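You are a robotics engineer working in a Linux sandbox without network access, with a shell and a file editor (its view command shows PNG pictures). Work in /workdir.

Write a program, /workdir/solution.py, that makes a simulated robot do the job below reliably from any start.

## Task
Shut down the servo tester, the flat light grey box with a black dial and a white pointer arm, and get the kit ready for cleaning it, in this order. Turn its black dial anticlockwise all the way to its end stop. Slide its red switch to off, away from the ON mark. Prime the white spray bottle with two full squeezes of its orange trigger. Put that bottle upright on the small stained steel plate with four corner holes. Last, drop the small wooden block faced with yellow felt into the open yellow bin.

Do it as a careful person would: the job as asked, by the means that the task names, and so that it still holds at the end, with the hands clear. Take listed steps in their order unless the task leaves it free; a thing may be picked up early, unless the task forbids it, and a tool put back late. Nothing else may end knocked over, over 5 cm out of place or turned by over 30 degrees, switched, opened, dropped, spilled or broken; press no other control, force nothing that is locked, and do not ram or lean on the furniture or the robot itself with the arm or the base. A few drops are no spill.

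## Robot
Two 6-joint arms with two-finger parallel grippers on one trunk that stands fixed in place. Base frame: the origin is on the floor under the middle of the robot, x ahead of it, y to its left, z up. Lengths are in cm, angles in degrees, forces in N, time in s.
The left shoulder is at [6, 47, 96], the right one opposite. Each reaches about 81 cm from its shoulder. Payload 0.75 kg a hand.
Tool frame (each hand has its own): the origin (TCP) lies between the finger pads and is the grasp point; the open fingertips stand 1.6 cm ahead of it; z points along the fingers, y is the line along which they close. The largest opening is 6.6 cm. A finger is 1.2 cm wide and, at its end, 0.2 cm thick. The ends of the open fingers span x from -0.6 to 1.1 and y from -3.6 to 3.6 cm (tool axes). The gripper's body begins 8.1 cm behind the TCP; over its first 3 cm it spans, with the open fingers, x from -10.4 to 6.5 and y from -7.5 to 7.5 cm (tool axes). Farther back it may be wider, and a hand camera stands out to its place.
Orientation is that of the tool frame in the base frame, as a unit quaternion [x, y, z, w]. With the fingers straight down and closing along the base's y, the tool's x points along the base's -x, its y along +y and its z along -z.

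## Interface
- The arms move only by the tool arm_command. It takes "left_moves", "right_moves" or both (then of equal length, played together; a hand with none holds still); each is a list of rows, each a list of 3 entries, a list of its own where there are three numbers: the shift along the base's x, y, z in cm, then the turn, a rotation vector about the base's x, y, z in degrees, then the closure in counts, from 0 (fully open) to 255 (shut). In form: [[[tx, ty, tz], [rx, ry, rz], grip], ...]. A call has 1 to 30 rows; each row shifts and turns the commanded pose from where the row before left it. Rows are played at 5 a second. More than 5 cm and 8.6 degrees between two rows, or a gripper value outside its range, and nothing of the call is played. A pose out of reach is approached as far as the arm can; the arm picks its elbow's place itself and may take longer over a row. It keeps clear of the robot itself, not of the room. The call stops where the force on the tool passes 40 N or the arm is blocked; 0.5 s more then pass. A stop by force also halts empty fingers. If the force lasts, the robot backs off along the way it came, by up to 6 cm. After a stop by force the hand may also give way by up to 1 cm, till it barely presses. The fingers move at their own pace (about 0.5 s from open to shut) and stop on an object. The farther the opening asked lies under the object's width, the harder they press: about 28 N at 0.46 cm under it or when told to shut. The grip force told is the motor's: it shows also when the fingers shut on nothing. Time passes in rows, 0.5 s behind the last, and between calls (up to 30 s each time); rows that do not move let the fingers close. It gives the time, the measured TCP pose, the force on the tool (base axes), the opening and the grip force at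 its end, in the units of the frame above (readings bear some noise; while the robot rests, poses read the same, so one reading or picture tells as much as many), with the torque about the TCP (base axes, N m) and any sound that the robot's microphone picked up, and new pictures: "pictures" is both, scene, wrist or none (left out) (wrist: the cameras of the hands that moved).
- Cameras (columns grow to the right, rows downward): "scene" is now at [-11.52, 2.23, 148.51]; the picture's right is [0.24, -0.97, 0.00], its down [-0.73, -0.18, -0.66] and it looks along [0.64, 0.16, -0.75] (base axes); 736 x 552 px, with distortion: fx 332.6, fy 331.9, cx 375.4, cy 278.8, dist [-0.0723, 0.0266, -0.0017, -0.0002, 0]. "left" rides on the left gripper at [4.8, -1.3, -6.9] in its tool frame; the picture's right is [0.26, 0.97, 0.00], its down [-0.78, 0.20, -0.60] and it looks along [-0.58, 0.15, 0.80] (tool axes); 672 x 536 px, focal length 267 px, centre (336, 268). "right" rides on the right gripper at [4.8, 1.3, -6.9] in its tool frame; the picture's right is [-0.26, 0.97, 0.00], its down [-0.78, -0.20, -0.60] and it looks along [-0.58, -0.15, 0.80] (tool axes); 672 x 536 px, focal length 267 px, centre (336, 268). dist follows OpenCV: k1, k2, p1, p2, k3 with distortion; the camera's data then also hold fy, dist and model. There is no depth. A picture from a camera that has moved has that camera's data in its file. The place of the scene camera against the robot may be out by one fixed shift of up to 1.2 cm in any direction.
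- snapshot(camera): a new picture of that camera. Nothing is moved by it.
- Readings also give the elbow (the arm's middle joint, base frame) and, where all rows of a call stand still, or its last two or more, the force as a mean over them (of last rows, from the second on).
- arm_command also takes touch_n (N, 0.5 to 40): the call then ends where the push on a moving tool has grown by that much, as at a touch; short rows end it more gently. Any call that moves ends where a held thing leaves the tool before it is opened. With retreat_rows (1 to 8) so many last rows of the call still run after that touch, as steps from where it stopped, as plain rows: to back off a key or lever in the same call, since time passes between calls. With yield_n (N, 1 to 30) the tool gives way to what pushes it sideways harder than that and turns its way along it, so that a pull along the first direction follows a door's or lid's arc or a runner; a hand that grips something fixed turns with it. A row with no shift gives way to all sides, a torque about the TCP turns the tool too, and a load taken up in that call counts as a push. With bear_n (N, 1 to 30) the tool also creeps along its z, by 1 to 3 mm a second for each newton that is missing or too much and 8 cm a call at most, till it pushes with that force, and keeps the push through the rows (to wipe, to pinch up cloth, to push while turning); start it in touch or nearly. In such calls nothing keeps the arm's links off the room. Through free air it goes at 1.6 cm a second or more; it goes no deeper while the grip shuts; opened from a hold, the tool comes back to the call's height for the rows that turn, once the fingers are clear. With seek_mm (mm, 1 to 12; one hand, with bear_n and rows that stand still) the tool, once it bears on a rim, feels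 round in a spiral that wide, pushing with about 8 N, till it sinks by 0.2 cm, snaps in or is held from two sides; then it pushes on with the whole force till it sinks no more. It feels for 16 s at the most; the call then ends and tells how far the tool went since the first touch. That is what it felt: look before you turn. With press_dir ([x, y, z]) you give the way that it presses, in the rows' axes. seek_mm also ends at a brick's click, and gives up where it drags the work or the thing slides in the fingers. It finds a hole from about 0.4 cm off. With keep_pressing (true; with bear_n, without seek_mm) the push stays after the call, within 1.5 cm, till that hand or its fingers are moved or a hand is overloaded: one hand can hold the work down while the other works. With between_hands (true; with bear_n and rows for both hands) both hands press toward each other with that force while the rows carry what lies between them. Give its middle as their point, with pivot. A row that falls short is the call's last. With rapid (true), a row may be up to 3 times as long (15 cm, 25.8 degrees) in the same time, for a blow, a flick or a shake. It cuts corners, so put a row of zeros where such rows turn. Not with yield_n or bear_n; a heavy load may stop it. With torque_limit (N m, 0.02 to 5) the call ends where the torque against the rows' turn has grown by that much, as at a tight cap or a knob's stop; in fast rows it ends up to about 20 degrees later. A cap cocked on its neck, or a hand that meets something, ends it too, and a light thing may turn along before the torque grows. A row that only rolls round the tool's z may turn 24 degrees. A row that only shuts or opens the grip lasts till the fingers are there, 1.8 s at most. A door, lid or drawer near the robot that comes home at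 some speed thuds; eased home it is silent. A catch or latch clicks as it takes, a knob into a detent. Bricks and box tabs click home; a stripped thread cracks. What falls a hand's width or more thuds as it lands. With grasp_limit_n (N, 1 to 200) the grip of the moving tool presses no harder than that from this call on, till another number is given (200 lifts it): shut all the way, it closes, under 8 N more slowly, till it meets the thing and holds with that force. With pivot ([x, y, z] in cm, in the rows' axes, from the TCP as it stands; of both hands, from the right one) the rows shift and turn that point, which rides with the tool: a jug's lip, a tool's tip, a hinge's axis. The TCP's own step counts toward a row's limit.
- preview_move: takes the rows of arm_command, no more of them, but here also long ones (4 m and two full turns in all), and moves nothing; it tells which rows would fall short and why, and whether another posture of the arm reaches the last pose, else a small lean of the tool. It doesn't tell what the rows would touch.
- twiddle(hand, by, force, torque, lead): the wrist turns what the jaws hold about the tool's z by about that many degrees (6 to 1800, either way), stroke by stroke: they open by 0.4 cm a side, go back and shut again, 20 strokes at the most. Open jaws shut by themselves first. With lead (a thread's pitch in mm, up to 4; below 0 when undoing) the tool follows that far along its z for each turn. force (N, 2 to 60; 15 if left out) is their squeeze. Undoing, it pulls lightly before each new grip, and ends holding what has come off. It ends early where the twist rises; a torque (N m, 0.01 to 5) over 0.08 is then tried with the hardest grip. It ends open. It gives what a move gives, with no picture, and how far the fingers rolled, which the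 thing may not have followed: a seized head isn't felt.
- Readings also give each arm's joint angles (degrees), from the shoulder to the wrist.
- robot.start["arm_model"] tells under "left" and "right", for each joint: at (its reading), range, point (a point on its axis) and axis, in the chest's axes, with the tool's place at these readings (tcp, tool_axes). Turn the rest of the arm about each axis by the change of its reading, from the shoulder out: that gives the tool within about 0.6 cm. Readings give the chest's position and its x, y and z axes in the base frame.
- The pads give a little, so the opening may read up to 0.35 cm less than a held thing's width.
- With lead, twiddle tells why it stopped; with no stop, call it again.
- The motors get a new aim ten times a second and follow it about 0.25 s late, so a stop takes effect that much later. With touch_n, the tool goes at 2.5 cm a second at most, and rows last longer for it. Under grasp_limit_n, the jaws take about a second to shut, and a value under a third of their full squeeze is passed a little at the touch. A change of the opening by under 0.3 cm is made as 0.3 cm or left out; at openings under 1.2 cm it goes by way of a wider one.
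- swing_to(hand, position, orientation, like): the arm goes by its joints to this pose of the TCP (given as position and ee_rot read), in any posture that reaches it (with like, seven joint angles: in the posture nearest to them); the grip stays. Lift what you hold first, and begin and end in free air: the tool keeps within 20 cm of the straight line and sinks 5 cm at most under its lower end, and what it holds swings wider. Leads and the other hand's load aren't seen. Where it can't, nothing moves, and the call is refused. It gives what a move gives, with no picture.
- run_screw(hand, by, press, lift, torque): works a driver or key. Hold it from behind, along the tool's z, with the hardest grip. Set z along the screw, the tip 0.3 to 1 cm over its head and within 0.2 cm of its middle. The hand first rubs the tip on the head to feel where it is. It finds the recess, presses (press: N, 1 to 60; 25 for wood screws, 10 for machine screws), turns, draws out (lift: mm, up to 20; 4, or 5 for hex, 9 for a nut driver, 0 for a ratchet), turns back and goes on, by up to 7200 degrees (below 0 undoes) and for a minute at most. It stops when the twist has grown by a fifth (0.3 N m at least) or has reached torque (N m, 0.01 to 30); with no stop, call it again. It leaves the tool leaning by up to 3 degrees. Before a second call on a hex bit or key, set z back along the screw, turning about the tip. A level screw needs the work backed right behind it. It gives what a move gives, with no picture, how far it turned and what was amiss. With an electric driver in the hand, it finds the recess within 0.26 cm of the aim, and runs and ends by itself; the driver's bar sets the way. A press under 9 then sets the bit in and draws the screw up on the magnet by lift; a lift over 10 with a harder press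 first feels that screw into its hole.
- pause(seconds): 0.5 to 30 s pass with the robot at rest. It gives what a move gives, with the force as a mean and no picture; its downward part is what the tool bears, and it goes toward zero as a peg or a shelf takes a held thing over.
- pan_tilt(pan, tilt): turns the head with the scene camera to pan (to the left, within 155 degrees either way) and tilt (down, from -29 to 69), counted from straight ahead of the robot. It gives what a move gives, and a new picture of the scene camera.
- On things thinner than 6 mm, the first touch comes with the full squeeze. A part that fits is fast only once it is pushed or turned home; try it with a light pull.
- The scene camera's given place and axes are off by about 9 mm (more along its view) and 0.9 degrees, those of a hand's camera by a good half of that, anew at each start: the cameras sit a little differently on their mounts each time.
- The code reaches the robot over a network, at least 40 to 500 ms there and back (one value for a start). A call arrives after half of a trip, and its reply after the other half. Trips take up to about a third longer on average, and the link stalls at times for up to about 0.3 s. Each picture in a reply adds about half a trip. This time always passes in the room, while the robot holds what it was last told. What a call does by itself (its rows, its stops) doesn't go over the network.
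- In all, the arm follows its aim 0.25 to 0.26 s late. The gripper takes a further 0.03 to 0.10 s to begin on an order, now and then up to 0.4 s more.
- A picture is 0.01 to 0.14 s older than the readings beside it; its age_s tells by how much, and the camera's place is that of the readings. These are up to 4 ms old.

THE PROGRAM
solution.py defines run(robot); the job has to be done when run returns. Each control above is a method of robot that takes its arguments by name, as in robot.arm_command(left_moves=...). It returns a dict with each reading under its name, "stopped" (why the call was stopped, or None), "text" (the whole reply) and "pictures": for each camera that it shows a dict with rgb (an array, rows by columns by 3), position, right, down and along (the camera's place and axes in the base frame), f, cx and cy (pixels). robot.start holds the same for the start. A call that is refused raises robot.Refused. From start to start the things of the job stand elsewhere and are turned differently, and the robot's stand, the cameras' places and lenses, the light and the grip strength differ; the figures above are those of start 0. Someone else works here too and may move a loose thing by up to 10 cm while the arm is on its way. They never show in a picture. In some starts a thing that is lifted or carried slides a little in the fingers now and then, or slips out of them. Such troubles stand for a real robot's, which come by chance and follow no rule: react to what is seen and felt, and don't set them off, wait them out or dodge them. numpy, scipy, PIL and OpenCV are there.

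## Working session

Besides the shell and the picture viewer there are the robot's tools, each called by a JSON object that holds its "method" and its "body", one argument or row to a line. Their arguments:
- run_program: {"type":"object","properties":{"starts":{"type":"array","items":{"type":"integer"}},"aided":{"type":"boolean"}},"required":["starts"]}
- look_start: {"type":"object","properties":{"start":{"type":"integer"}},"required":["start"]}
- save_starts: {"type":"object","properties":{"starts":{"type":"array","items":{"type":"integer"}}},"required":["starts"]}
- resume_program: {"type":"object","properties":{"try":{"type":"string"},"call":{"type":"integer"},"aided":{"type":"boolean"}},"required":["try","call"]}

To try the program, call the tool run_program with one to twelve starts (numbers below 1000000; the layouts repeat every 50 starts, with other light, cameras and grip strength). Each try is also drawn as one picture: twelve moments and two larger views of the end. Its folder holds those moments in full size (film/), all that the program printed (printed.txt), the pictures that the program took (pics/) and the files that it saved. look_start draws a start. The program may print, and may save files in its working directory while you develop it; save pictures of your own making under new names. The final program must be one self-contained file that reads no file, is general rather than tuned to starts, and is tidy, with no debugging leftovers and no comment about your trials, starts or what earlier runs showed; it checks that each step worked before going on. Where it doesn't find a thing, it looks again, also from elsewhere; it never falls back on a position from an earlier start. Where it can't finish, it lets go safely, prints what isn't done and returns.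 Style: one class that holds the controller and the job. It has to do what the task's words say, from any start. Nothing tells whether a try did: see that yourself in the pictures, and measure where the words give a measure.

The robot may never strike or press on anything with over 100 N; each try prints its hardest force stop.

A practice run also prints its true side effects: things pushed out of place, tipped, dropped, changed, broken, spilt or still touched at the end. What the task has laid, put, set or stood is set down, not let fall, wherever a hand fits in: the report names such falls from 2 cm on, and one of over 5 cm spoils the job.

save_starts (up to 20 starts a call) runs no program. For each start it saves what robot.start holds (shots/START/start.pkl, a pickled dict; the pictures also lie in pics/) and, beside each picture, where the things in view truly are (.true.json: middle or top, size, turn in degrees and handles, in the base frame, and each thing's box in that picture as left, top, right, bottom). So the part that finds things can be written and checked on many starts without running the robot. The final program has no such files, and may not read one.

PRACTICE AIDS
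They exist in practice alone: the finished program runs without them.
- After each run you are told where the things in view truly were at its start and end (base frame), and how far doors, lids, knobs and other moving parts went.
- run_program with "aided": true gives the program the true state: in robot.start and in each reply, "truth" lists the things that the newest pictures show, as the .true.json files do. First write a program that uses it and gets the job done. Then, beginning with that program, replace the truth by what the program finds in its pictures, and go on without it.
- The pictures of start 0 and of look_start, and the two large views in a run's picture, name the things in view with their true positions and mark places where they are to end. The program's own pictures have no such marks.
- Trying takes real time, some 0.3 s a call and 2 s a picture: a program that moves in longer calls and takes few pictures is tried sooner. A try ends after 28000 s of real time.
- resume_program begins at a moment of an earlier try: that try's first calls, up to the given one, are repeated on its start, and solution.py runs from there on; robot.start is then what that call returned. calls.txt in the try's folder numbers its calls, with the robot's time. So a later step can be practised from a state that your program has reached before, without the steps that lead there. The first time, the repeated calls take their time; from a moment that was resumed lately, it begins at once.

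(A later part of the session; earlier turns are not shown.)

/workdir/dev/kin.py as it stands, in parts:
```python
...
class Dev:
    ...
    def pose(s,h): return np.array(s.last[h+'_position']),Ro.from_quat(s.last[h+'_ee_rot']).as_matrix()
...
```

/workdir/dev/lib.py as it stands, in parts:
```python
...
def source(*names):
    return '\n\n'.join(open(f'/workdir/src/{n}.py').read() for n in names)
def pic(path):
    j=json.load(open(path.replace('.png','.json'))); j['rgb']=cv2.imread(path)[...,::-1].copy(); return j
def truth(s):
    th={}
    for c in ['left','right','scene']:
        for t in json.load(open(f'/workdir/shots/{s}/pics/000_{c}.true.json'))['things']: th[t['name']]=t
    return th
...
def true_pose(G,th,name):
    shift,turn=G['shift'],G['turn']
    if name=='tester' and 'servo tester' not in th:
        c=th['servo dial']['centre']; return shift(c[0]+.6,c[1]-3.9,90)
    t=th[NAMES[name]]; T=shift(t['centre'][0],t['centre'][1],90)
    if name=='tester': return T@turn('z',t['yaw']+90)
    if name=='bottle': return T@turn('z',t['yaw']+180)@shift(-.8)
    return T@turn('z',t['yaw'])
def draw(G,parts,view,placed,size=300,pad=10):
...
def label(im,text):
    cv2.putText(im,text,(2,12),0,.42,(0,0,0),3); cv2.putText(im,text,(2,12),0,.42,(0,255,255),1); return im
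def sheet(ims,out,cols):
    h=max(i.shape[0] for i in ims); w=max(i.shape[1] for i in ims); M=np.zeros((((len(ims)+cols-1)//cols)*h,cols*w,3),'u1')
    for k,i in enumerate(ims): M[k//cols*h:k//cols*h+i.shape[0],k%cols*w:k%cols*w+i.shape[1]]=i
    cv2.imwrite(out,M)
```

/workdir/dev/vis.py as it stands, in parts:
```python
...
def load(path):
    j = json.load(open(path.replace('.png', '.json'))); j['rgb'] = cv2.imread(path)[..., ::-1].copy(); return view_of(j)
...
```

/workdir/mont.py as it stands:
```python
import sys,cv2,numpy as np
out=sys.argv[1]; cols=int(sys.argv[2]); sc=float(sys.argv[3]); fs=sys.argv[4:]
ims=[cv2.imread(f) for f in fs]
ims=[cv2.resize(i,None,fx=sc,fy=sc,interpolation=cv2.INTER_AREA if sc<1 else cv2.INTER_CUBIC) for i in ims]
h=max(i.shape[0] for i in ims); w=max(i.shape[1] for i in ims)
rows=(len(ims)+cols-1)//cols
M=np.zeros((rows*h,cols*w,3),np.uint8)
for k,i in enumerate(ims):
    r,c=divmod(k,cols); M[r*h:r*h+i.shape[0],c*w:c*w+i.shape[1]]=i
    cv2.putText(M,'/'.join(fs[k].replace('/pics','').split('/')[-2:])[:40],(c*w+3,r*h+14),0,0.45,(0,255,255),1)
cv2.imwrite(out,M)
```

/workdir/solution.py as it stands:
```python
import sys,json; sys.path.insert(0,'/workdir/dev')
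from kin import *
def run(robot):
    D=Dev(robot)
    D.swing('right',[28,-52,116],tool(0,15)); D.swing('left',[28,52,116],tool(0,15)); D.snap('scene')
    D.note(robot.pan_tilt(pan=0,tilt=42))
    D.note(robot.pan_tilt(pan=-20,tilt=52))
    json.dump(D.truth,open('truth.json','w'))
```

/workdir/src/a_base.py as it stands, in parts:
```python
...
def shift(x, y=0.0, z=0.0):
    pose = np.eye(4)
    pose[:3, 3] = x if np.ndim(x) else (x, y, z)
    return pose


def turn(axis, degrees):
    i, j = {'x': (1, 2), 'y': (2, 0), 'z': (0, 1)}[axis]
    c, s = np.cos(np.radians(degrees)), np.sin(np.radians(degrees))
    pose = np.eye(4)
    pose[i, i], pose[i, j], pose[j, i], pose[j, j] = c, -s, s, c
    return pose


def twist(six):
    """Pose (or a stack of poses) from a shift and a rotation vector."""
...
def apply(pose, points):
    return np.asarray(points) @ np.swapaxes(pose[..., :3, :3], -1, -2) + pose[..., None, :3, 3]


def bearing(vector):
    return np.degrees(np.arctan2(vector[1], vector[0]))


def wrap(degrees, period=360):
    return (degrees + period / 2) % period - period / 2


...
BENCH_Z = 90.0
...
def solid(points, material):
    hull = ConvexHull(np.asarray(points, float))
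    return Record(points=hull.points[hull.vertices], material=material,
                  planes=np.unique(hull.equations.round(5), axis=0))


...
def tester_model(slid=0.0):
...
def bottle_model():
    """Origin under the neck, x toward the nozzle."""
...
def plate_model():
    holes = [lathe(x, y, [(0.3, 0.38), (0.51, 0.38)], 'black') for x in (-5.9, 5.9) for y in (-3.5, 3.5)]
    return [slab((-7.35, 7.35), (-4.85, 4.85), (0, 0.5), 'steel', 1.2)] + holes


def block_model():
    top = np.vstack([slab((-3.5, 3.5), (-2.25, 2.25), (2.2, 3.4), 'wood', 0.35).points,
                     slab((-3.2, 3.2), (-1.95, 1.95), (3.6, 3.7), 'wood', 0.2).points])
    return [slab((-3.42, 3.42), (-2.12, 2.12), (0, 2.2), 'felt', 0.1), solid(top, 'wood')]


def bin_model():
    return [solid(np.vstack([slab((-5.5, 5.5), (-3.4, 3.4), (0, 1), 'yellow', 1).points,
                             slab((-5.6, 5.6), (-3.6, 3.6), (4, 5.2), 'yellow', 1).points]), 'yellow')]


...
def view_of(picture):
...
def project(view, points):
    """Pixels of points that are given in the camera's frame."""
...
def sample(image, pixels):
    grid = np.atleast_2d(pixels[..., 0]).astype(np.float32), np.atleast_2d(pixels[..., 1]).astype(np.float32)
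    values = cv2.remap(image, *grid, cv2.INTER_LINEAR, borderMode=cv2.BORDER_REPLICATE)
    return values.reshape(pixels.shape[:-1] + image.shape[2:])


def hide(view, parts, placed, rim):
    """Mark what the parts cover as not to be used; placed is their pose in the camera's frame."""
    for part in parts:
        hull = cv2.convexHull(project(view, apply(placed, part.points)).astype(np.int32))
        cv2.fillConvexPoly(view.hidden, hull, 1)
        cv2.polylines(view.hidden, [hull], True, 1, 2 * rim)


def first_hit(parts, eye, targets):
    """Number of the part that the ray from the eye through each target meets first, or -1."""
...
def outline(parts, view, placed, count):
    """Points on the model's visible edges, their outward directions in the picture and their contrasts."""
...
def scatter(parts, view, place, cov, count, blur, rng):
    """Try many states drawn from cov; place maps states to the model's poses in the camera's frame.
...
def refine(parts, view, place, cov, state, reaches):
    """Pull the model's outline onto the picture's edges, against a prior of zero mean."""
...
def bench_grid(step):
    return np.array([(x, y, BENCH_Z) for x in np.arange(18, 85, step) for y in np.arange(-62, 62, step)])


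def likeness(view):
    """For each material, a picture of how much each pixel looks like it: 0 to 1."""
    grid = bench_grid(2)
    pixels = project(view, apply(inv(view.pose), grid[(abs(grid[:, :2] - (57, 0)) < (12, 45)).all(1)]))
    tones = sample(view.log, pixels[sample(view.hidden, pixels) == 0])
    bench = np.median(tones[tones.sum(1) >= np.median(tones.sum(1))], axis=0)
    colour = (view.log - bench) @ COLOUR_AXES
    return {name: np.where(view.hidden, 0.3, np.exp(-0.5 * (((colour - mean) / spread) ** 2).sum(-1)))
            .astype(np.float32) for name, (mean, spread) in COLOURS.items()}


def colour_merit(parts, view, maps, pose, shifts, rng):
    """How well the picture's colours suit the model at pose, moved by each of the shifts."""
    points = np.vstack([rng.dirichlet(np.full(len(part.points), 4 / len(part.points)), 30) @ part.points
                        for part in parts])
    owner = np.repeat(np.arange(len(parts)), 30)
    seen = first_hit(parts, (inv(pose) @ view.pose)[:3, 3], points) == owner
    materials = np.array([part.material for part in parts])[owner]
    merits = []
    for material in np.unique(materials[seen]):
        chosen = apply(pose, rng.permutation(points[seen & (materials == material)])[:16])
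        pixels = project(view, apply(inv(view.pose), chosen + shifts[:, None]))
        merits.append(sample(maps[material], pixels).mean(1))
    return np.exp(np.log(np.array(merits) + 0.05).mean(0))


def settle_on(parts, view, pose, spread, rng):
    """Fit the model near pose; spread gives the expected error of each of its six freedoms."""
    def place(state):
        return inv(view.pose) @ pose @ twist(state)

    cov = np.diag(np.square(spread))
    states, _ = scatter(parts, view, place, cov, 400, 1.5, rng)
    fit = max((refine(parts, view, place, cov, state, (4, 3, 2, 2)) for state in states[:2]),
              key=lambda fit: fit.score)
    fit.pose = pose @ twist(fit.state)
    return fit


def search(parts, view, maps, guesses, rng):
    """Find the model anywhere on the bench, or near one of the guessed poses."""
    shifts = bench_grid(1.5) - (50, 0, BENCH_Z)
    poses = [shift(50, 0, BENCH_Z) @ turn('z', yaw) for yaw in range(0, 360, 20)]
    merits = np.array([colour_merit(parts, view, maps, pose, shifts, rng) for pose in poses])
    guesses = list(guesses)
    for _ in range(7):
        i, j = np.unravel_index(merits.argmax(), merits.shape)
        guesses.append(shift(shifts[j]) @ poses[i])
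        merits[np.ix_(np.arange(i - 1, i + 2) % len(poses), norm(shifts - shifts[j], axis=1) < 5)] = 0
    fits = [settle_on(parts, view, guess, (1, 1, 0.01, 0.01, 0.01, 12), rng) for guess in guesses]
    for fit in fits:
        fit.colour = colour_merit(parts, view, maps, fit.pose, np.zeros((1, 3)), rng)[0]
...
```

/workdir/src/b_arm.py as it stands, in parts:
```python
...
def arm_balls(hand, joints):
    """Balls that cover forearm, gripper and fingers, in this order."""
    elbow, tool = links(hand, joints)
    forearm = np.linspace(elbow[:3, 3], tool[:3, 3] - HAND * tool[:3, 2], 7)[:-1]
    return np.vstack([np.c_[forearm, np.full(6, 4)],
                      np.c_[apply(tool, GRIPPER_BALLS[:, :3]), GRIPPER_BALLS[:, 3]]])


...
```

View /workdir/m.png

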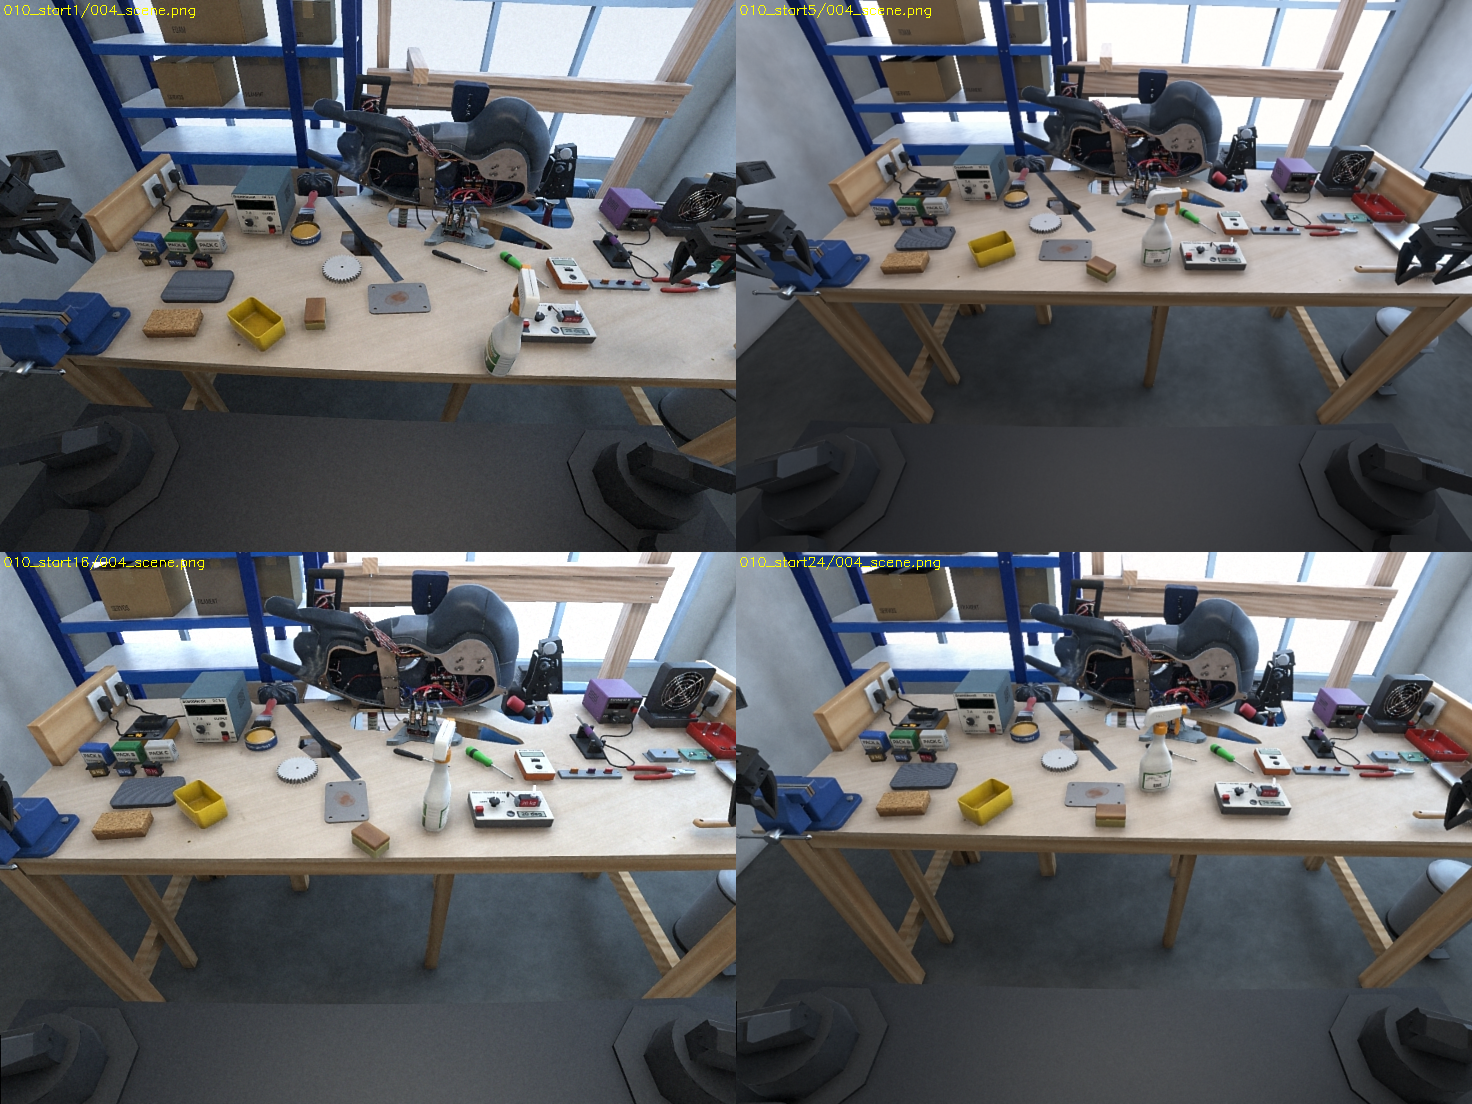

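```bash
cd /workdir; cat > dev/t_maps.py <<'EOF'
import sys; sys.path.insert(0,'/workdir/dev')
from lib import *
exec(source('a_base','b_arm')); G=globals()
ims=[]
for f in sys.argv[1:]:
    v=view_of(pic(f)); maps=likeness(v)
    for n in ('bench','steel','white','panel','black','orange'):
        ims.append(label(cv2.cvtColor((maps[n][150:380,130:620]*255).astype('u1'),cv2.COLOR_GRAY2BGR),n))
sheet(ims,'m.png',3)
EOF
rm -f m.png; python dev/t_maps.py runs/010_start{5,16}/pics/004_scene.png
```

```text
(no output)
```

View /workdir/m.png

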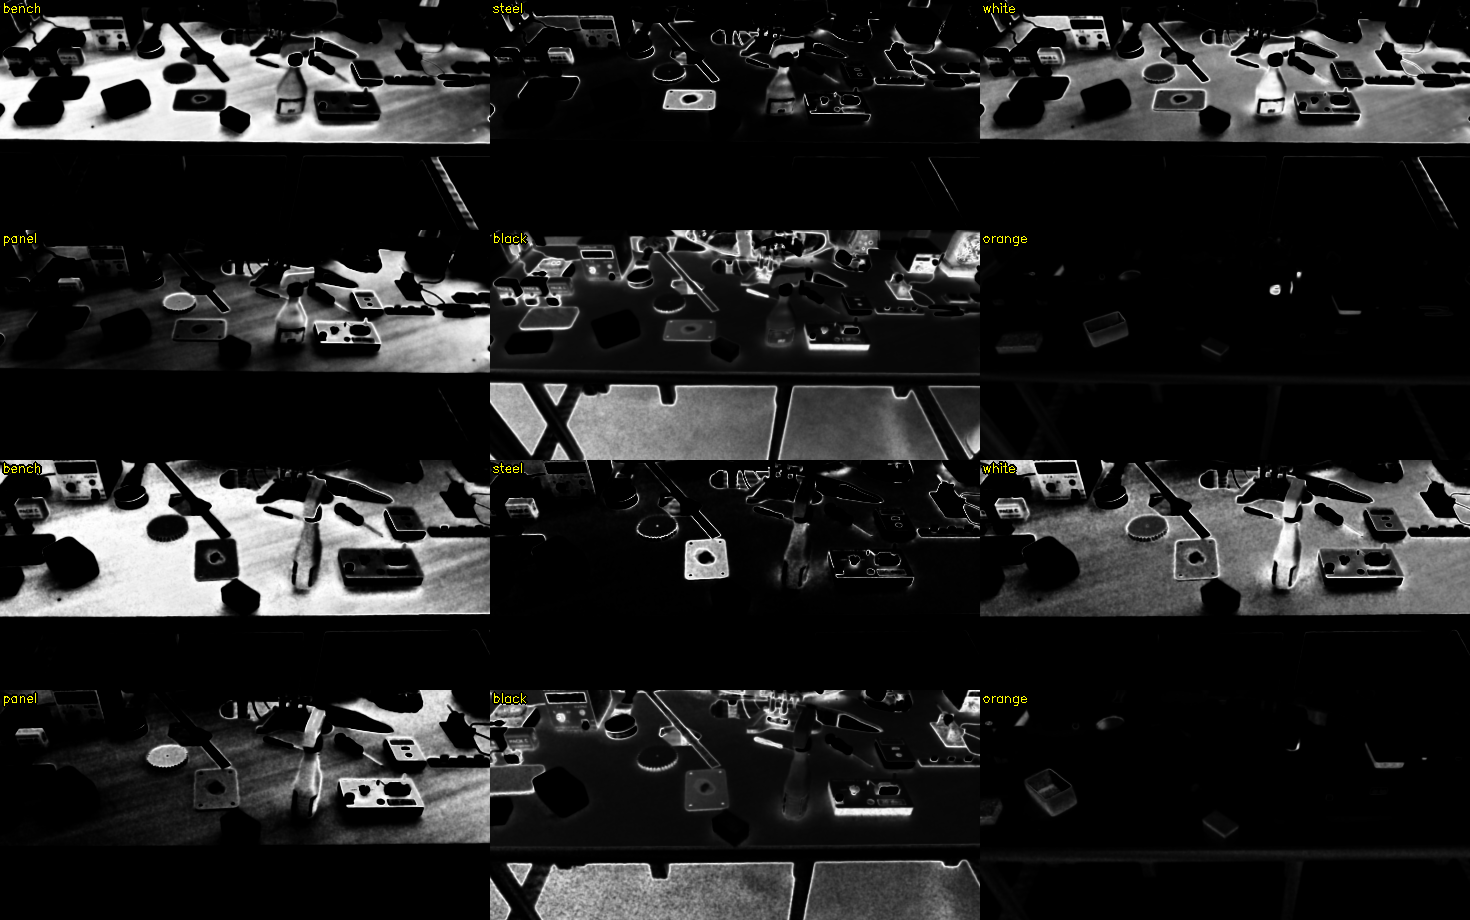

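```bash
cd /workdir; python - <<'EOF'
s=open('src/a_base.py').read()
a=s.index('def colour_merit'); 
new='''def colour_merit(parts, view, maps, pose, shifts, rng):
    """How well the picture's colours suit the model at pose, moved by each of the shifts."""
    points = np.vstack([rng.dirichlet(np.full(len(part.points), 4 / len(part.points)), 60) @ part.points
                        for part in parts])
    owner = np.repeat(np.arange(len(parts)), 60)
    seen = first_hit(parts, (inv(pose) @ view.pose)[:3, 3], points) == owner
    materials = np.array([part.material for part in parts])[owner]
    areas = np.array([part.area for part in parts])[owner]
    merits, weights = [], []
    for material in np.unique(materials[seen]):
        group = seen & (materials == material)
        chosen = apply(pose, rng.choice(points[group], 24, p=areas[group] / areas[group].sum()))
        pixels = project(view, apply(inv(view.pose), chosen + shifts[:, None]))
        merits.append(sample(maps[material], pixels).mean(1))
        weights.append(areas[group].sum() ** 0.3)
    return np.exp(np.average(np.log(np.array(merits) + 0.05), axis=0, weights=weights))


def settle_on(parts, view, pose, spread, rng):
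    """Fit the model near pose; spread gives the expected error of each of its six freedoms."""
    def place(state):
        return inv(view.pose) @ pose @ twist(state)

    cov = np.diag(np.square(spread))
    states, _ = scatter(parts, view, place, cov, 400, 1.5, rng)
    fit = refine(parts, view, place, cov, states[0], (4, 3, 2, 2))
    fit.pose = pose @ twist(fit.state)
    return fit


def search(parts, view, maps, guesses, rng):
    """Find the model anywhere on the bench, or near one of the guessed poses."""
    shifts = bench_grid(1.5) - (50, 0, BENCH_Z)
    poses = [shift(50, 0, BENCH_Z) @ turn('z', yaw) for yaw in range(0, 360, 20)]
    merits = np.array([colour_merit(parts, view, maps, pose, shifts, rng) for pose in poses])
    guesses, worst = list(guesses), 0.5 * merits.max()
    while len(guesses) < 40 and merits.max() > worst:
        i, j = np.unravel_index(merits.argmax(), merits.shape)
        guesses.append(shift(shifts[j]) @ poses[i])
        near = norm(shifts - shifts[j], axis=1) < 3
        merits[:, near] *= 0.97
        merits[np.ix_(np.arange(i - 1, i + 2) % len(poses), near)] = 0
    fits = [settle_on(parts, view, guess, (1.2, 1.2, 0.01, 0.01, 0.01, 14), rng) for guess in guesses]
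    for fit in fits:
        fit.colour = colour_merit(parts, view, maps, fit.pose, np.zeros((1, 3)), rng)[0]
        fit.merit = fit.score * fit.colour * min(1, fit.seen / 0.5)
    return sorted(fits, key=lambda fit: -fit.merit)
'''
s=s[:a]+new
s=s.replace("return Record(points=hull.points[hull.vertices], material=material,","return Record(points=hull.points[hull.vertices], material=material, area=hull.area,")
s=s.replace("np.where(view.hidden, 0.3, np.exp","np.where(view.hidden, 0.1, np.exp")
open('src/a_base.py','w').write(s)
EOF
cat > dev/t_search.py <<'EOF'
import sys; sys.path.insert(0,'/workdir/dev')
from lib import *
exec(source('a_base','b_arm')); G=globals(); rng=np.random.default_rng(0)
models=dict(block=block_model(),bin=bin_model(),bottle=bottle_model(),tester=tester_model(),plate=plate_model())
ims=[]
for a in sys.argv[2:]:
    t0=time.time()
    if a.isdigit():
        s=int(a); st=pickle.load(open(f'shots/{s}/start.pkl','rb')); v=view_of(st['pictures']['scene'])
        for h,sd in (('left',-1),('right',1)):
            B=arm_balls(Record(side=sd),np.delete(st[h+'_joint angles'],2)); X=apply(inv(v.pose),B[:,:3])
            for u,x,b in zip(project(v,X),X,B): cv2.circle(v.hidden,tuple(u.astype(int).tolist()),int((b[3]+1)*v.focus[0]/x[2]),1,-1)
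    else: s=int(a.split('start')[1].split('/')[0])%50; v=view_of(pic(a))
    th=truth(s); out='%2d'%s
    maps=likeness(v)
    for n,parts in models.items():
        fits=search(parts,v,maps,[],rng); f=fits[0]
        try: T=true_pose(G,th,n)
        except KeyError: T=np.eye(4)
        def ok(f): return norm(f.pose[:2,3]-T[:2,3])<6 and abs(wrap(bearing(f.pose[:2,0])-bearing(T[:2,0]),360 if n in('bottle','tester') else 180))<12
        P=outline(parts,v,inv(v.pose)@T,200)[0]; vis=1-sample(v.hidden,project(v,apply(inv(v.pose)@T,P))).mean() if len(P) else 0
        bad=max([g.merit for g in fits if not ok(g)]+[0])
        out+=' | %s %s %.2f*%.2f=%.2f (%.2f)'%(n[:3],'  ' if ok(f) else 'XX' if vis>.6 else '--',f.score,f.colour,f.merit,bad)
        if not ok(f) and vis>.6: ims+=[label(draw(G,parts,v,inv(v.pose)@f.pose,200),f'{s} {n} found'),label(draw(G,parts,v,inv(v.pose)@T,200),'true')]
        if f.merit>.15: hide(v,parts,inv(v.pose)@f.pose,1)
    print(out,'%.1f'%(time.time()-t0),flush=True)
if ims: sheet(ims,sys.argv[1],8)
EOF
export OMP_NUM_THREADS=1; rm -f m.png m2.png; python dev/t_search.py m.png runs/010*/pics/00[345]_scene.png > /tmp/a.txt & python dev/t_search.py m2.png $(seq 0 29) > /tmp/b.txt; wait; cat /tmp/a.txt /tmp/b.txt
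```

```text
 1 | blo    0.71*0.84=0.59 (0.21) | bin    0.57*0.87=0.50 (0.32) | bot    0.55*0.64=0.35 (0.13) | tes    0.58*0.53=0.31 (0.10) | pla    0.60*0.49=0.29 (0.11) 4.3
 1 | blo    0.68*0.81=0.55 (0.18) | bin    0.59*0.91=0.53 (0.26) | bot    0.55*0.70=0.38 (0.16) | tes    0.57*0.45=0.25 (0.09) | pla    0.63*0.46=0.29 (0.17) 4.4
 1 | blo    0.72*0.75=0.54 (0.16) | bin    0.58*0.83=0.48 (0.21) | bot    0.57*0.57=0.32 (0.17) | tes    0.61*0.55=0.33 (0.13) | pla    0.58*0.50=0.29 (0.15) 4.4
16 | blo    0.67*0.75=0.50 (0.20) | bin    0.54*0.87=0.47 (0.19) | bot XX 0.37*0.61=0.23 (0.23) | tes    0.52*0.56=0.29 (0.09) | pla    0.47*0.58=0.27 (0.16) 4.6
16 | blo    0.63*0.78=0.50 (0.19) | bin    0.55*0.82=0.45 (0.25) | bot    0.36*0.62=0.22 (0.17) | tes    0.53*0.57=0.31 (0.10) | pla    0.47*0.50=0.24 (0.09) 4.4
16 | blo    0.61*0.80=0.49 (0.21) | bin    0.51*0.80=0.41 (0.26) | bot    0.45*0.57=0.25 (0.16) | tes    0.50*0.60=0.30 (0.12) | pla    0.54*0.55=0.30 (0.14) 4.6
 2 | blo    0.58*0.79=0.45 (0.20) | bin    0.47*0.79=0.37 (0.22) | bot    0.51*0.64=0.33 (0.19) | tes    0.46*0.61=0.28 (0.08) | pla    0.54*0.52=0.28 (0.15) 4.4
 2 | blo    0.59*0.82=0.48 (0.20) | bin    0.48*0.78=0.38 (0.22) | bot    0.49*0.66=0.32 (0.22) | tes    0.43*0.66=0.29 (0.07) | pla    0.56*0.52=0.29 (0.12) 4.5
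 2 | blo    0.58*0.79=0.46 (0.29) | bin    0.47*0.71=0.33 (0.23) | bot    0.51*0.66=0.34 (0.20) | tes    0.46*0.62=0.29 (0.09) | pla    0.58*0.55=0.32 (0.17) 4.6
24 | blo    0.67*0.54=0.36 (0.18) | bin    0.81*0.80=0.65 (0.31) | bot    0.48*0.81=0.39 (0.34) | tes    0.52*0.58=0.30 (0.10) | pla    0.47*0.30=0.14 (0.12) 4.4
24 | blo    0.70*0.49=0.34 (0.19) | bin    0.80*0.83=0.67 (0.34) | bot    0.46*0.77=0.35 (0.33) | tes    0.52*0.61=0.32 (0.09) | pla    0.53*0.43=0.23 (0.12) 4.3
24 | blo    0.72*0.61=0.44 (0.23) | bin    0.84*0.78=0.65 (0.24) | bot XX 0.51*0.82=0.42 (0.42) | tes    0.47*0.49=0.23 (0.10) | pla    0.57*0.39=0.22 (0.20) 4.3
 5 | blo    0.71*0.64=0.46 (0.25) | bin    0.60*0.72=0.44 (0.33) | bot    0.50*0.78=0.39 (0.25) | tes    0.56*0.53=0.30 (0.11) | pla    0.55*0.46=0.26 (0.12) 4.0
 5 | blo    0.73*0.63=0.47 (0.20) | bin    0.70*0.74=0.52 (0.34) | bot XX 0.47*0.75=0.35 (0.35) | tes    0.55*0.60=0.33 (0.09) | pla    0.55*0.52=0.29 (0.20) 3.9
 5 | blo    0.75*0.61=0.45 (0.19) | bin    0.78*0.80=0.62 (0.33) | bot    0.51*0.77=0.39 (0.26) | tes    0.58*0.62=0.36 (0.14) | pla    0.56*0.50=0.28 (0.14) 4.1
 6 | blo    0.71*0.95=0.68 (0.20) | bin    0.69*0.81=0.56 (0.30) | bot    0.49*0.61=0.30 (0.17) | tes    0.60*0.54=0.32 (0.09) | pla    0.63*0.38=0.24 (0.09) 4.2
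 6 | blo    0.71*0.90=0.64 (0.22) | bin    0.66*0.78=0.52 (0.28) | bot    0.51*0.66=0.34 (0.18) | tes    0.60*0.56=0.34 (0.12) | pla    0.57*0.39=0.22 (0.10) 4.3
 6 | blo    0.67*0.91=0.61 (0.26) | bin    0.75*0.75=0.56 (0.28) | bot    0.49*0.72=0.35 (0.19) | tes    0.59*0.49=0.29 (0.14) | pla    0.62*0.41=0.25 (0.10) 4.4
 0 | blo    0.61*0.97=0.59 (0.17) | bin    0.58*0.90=0.52 (0.26) | bot    0.51*0.82=0.41 (0.23) | tes    0.45*0.58=0.26 (0.09) | pla    0.51*0.59=0.30 (0.16) 4.2
 1 | blo    0.69*0.88=0.61 (0.16) | bin    0.59*0.80=0.48 (0.31) | bot    0.53*0.72=0.38 (0.19) | tes    0.59*0.39=0.23 (0.07) | pla    0.58*0.42=0.24 (0.15) 4.2
 2 | blo    0.58*0.81=0.47 (0.23) | bin    0.49*0.81=0.40 (0.25) | bot -- 0.29*0.25=0.07 (0.07) | tes    0.46*0.30=0.13 (0.09) | pla    0.55*0.54=0.30 (0.14) 4.3
 3 | blo    0.58*0.96=0.56 (0.13) | bin    0.48*0.82=0.39 (0.31) | bot    0.54*0.62=0.34 (0.22) | tes    0.53*0.58=0.31 (0.10) | pla    0.51*0.67=0.34 (0.16) 4.7
 4 | blo    0.64*0.84=0.54 (0.26) | bin    0.62*0.79=0.49 (0.30) | bot    0.43*0.68=0.29 (0.26) | tes    0.39*0.58=0.23 (0.07) | pla    0.60*0.70=0.42 (0.16) 4.5
 5 | blo    0.73*0.65=0.48 (0.27) | bin    0.62*0.64=0.40 (0.35) | bot    0.54*0.71=0.38 (0.34) | tes    0.54*0.55=0.29 (0.10) | pla    0.52*0.52=0.27 (0.19) 4.3
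 6 | blo    0.71*0.97=0.68 (0.28) | bin    0.65*0.86=0.56 (0.23) | bot    0.49*0.70=0.34 (0.15) | tes    0.58*0.52=0.30 (0.13) | pla    0.61*0.37=0.23 (0.10) 4.6
 7 | blo    0.61*0.78=0.48 (0.13) | bin    0.46*0.83=0.38 (0.22) | bot    0.48*0.48=0.23 (0.18) | tes    0.54*0.44=0.24 (0.07) | pla    0.59*0.53=0.31 (0.14) 4.5
 8 | blo    0.69*0.93=0.64 (0.22) | bin    0.57*0.73=0.41 (0.27) | bot    0.52*0.69=0.36 (0.30) | tes    0.53*0.47=0.25 (0.10) | pla    0.66*0.75=0.50 (0.18) 4.7
 9 | blo    0.67*0.87=0.58 (0.21) | bin    0.58*0.89=0.52 (0.29) | bot    0.45*0.49=0.22 (0.11) | tes    0.49*0.62=0.30 (0.11) | pla    0.54*0.55=0.30 (0.14) 4.3
10 | blo    0.70*0.67=0.47 (0.24) | bin -- 0.52*0.64=0.25 (0.25) | bot    0.52*0.68=0.36 (0.22) | tes    0.51*0.58=0.30 (0.11) | pla -- 0.20*0.20=0.03 (0.03) 3.9
11 | blo    0.65*0.85=0.55 (0.21) | bin    0.52*0.85=0.45 (0.34) | bot    0.40*0.43=0.17 (0.13) | tes    0.50*0.48=0.24 (0.11) | pla    0.58*0.56=0.33 (0.17) 4.3
12 | blo    0.64*0.78=0.50 (0.18) | bin    0.47*0.82=0.39 (0.24) | bot    0.54*0.80=0.43 (0.21) | tes    0.48*0.54=0.26 (0.08) | pla    0.67*0.70=0.47 (0.22) 4.4
13 | blo    0.72*0.27=0.18 (0.13) | bin    0.72*0.76=0.43 (0.27) | bot    0.47*0.68=0.32 (0.24) | tes    0.45*0.63=0.28 (0.12) | pla -- 0.30*0.21=0.06 (0.06) 4.4
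14 | blo    0.51*0.93=0.47 (0.21) | bin    0.49*0.80=0.40 (0.25) | bot    0.49*0.56=0.28 (0.13) | tes    0.51*0.49=0.25 (0.07) | pla    0.57*0.77=0.44 (0.16) 4.3
15 | blo    0.73*0.64=0.46 (0.18) | bin    0.57*0.82=0.47 (0.21) | bot -- 0.34*0.42=0.14 (0.14) | tes    0.54*0.37=0.20 (0.08) | pla    0.57*0.54=0.31 (0.13) 4.4
16 | blo    0.66*0.71=0.47 (0.20) | bin    0.59*0.77=0.45 (0.19) | bot -- 0.21*0.33=0.07 (0.07) | tes -- 0.16*0.30=0.05 (0.05) | pla    0.50*0.51=0.26 (0.11) 4.5
17 | blo    0.42*0.76=0.32 (0.23) | bin    0.46*0.80=0.37 (0.19) | bot    0.51*0.51=0.26 (0.25) | tes    0.50*0.57=0.28 (0.09) | pla    0.44*0.30=0.13 (0.10) 4.1
18 | blo    0.63*0.90=0.57 (0.21) | bin    0.43*0.83=0.36 (0.29) | bot    0.54*0.80=0.43 (0.25) | tes    0.53*0.53=0.28 (0.13) | pla    0.67*0.64=0.43 (0.19) 4.3
19 | blo    0.70*0.92=0.64 (0.33) | bin    0.50*0.90=0.45 (0.22) | bot XX 0.54*0.34=0.16 (0.16) | tes XX 0.32*0.34=0.11 (0.11) | pla    0.53*0.34=0.17 (0.13) 4.1
20 | blo    0.71*0.81=0.57 (0.22) | bin    0.51*0.83=0.43 (0.21) | bot    0.52*0.70=0.36 (0.25) | tes    0.47*0.53=0.25 (0.08) | pla    0.62*0.59=0.37 (0.13) 4.1
21 | blo    0.68*0.84=0.57 (0.17) | bin    0.45*0.83=0.37 (0.25) | bot    0.48*0.48=0.23 (0.13) | tes    0.38*0.60=0.23 (0.08) | pla    0.67*0.43=0.29 (0.09) 4.4
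22 | blo    0.70*0.83=0.58 (0.37) | bin    0.52*0.70=0.37 (0.28) | bot    0.49*0.77=0.38 (0.19) | tes    0.57*0.64=0.36 (0.15) | pla -- 0.33*0.18=0.06 (0.06) 4.1
23 | blo    0.65*0.84=0.55 (0.23) | bin    0.67*0.72=0.48 (0.31) | bot XX 0.38*0.77=0.29 (0.29) | tes -- 0.18*0.32=0.06 (0.06) | pla    0.58*0.50=0.29 (0.14) 4.1
24 | blo    0.70*0.52=0.37 (0.20) | bin    0.82*0.84=0.68 (0.27) | bot XX 0.48*0.80=0.38 (0.38) | tes    0.55*0.55=0.30 (0.08) | pla    0.52*0.44=0.23 (0.10) 4.5
25 | blo    0.67*0.90=0.61 (0.32) | bin    0.51*0.87=0.45 (0.31) | bot    0.47*0.71=0.33 (0.19) | tes    0.52*0.53=0.28 (0.16) | pla    0.64*0.62=0.40 (0.12) 4.1
26 | blo    0.68*0.90=0.61 (0.40) | bin    0.43*0.84=0.36 (0.29) | bot -- 0.26*0.31=0.08 (0.08) | tes    0.54*0.54=0.29 (0.11) | pla    0.60*0.62=0.37 (0.16) 4.3
27 | blo    0.64*0.86=0.55 (0.21) | bin    0.51*0.76=0.39 (0.20) | bot -- 0.27*0.29=0.08 (0.08) | tes    0.45*0.62=0.28 (0.08) | pla    0.53*0.71=0.38 (0.25) 4.3
28 | blo    0.61*0.92=0.57 (0.21) | bin    0.67*0.70=0.47 (0.23) | bot    0.46*0.65=0.30 (0.25) | tes    0.49*0.64=0.31 (0.09) | pla    0.42*0.40=0.17 (0.12) 3.9
29 | blo    0.57*0.97=0.55 (0.29) | bin    0.51*0.84=0.43 (0.18) | bot    0.29*0.47=0.11 (0.06) | tes    0.53*0.29=0.11 (0.05) | pla    0.60*0.60=0.35 (0.16) 4.1
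```

View /workdir/m.png

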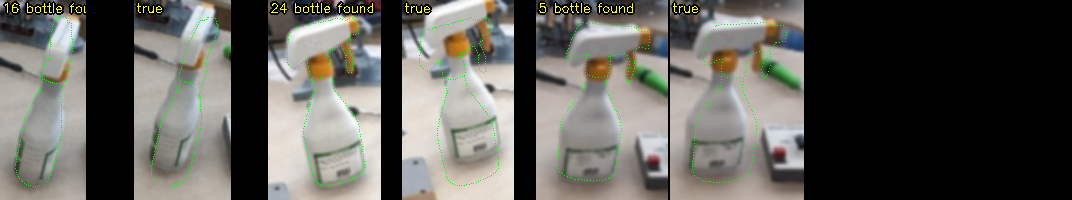

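View /workdir/m2.png

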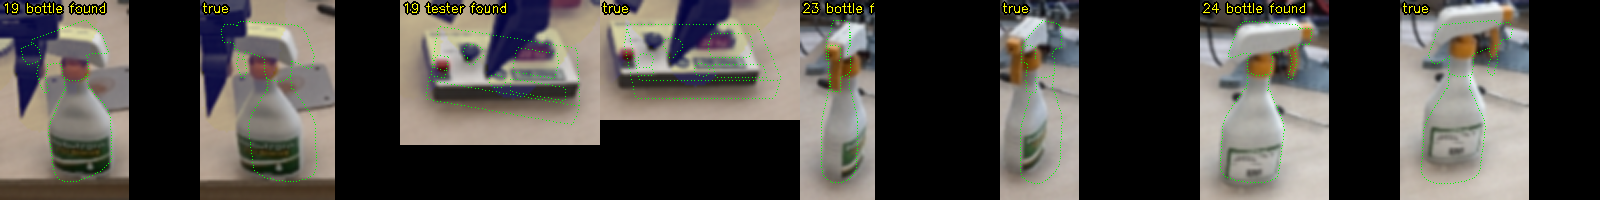

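```bash
cd /workdir; for d in runs/00[4-8]*; do echo $d $(ls $d/pics | grep -c png); done; sed -n 1,40p runs/006_start8/solution.py | cut -c1-220; ls runs/006_start8/pics | grep png | tr '\n' ' '; cat dev/t_fing2.py | cut -c1-200
```

```text
runs/004_start8 24
runs/005_start25 11
runs/006_start8 34
runs/007_start3 3
runs/007_start8 3
runs/008_start8 18
import sys; sys.path.insert(0,'/workdir/dev')
from kin import *
def run(robot):
    D=Dev(robot); h='right'
    D.swing(h,[25,-50,112],tool(0,20)); D.snap('scene')
    dial=np.array(D.truth['servo dial']['centre']); sw=np.array(D.truth['servo tester switch']['centre'])
    R=tool(-40,0); D.grip[h]=counts(4.2)
    D.joint(h,[dial[0],dial[1],101],R); D.settle(h,np.array([dial[0],dial[1],99]),R); D.snap(h)
    D.settle(h,np.array([dial[0],dial[1],95.3]),R); D.show(h,'down'); D.snap(h)
    D.close(h,255,grasp_limit_n=8); D.show(h,'closed'); D.snap(h)
    D.tell('closed','servo dial','servo tester','servo horn')
    for i in range(8):
        r=D.rows(h,[[[0,0,0],[0,0,5],255]]*3,pictures='wrist'); D.show(h,'turn %d'%i); print(r['text'][-200:] if 'sound' in r['text'] else '', D.truth['servo dial']['now'],D.truth['servo tester']['yaw'],D.truth['servo te
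    D.close(h,counts(4)); D.show(h,'open'); D.snap(h)
    D.line(h,[dial[0],dial[1],101]); D.snap(h); D.tell('up','servo dial','servo tester','servo horn')
    R=tool(0,0); D.grip[h]=counts(3.5)
    D.joint(h,[sw[0],sw[1],100],R); D.settle(h,np.array([sw[0],sw[1],98]),R); D.snap(h)
    D.grip[h]=255
    D.settle(h,np.array([sw[0]+2.2,sw[1],98]),R); D.snap(h)
    D.settle(h,np.array([sw[0]+2.2,sw[1],95.3]),R); D.show(h,'sw down'); D.snap(h)
    for i in range(10):
        r=D.rows(h,[[[-.4,0,0],[0,0,0],255]],pictures='wrist'); D.show(h,'push %d'%i); print(r['text'][-200:] if 'sound' in r['text'] else '', D.truth['servo tester switch']['now'],D.truth['servo tester']['yaw'],D.truth[
    D.line(h,D.pose(h)[0]+[1,0,6]); D.snap(h); D.tell('up','servo dial','servo tester','servo tester switch')
    print(r['text'])
000_left.png 000_right.png 000_scene.png 002_scene.png 008_right.png 011_right.png 013_right.png 014_scene.png 015_right.png 016_right.png 017_right.png 018_right.png 020_right.png 021_right.png 022_right.png 023_right.png 026_right.png 028_right.png 029_scene.png 035_right.png 039_right.png 044_right.png 045_right.png 046_right.png 047_right.png 048_right.png 049_right.png 051_right.png 052_right.png 053_right.png 054_right.png 055_right.png 058_right.png 059_scene.png import sys,pickle; sys.path.insert(0,'/workdir/dev')
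from t_fing import *
from scipy.optimize import least_squares
M=mount('right')
data=[(load(f'runs/003_start3/pics/{n}_right.png'),g) for n,g in (('000',6.59),('032',5.29),('033',4.0),('034',2.7),('036',1.4))]
keys=list(p); z=np.r_[-0.33,.29,-.25,0,0,.3,[p[k] for k in keys]]
def dist(model,view,rel,pts,own):
    out=np.zeros(len(pts))
    for i in np.unique(own):
        uv=project(view,apply(rel,model[i].points)); H=ConvexHull(uv).equations
        out[own==i]=(pts[own==i]@H[:,:2].T+H[:,2]).max(1)
    return out
for reach in (10,8,5,4):
    E=[]
    for v,g in data:
        model=fingers(g,dict(zip(keys,z[6:]))); rel=inv(M@twist(z[:6])); P,N,own=outline(model,v,rel,500); uv=project(v,apply(rel,P)); d,s=find_edges(v,uv,N,np.array([TINTS['dark']]*len(P)),reach)
        E.append((uv+d[:,None]*N,own,s))
    def res(z): return np.concatenate([dist(fingers(g,dict(zip(keys,z[6:]))),v,inv(M@twist(z[:6])),e[0],e[1])*e[2] for (v,g),e in zip(data,E)]+[z[3:6]*3])
    s=least_squares(res,z,loss='cauchy',diff_step=None,x_scale=1); z=s.x; print(z.round(2),np.median(abs(s.fun)))
sheet([draw(fingers(g,dict(zip(keys,z[6:]))),v,inv(M@twist(z[:6])),750) for v,g in data],'m.png',2)
```

```bash
cd /workdir; rm -f m.png; python mont.py m.png 2 1 runs/006_start8/pics/{008,011,028,058}_right.png
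```

```text
(no output)
```

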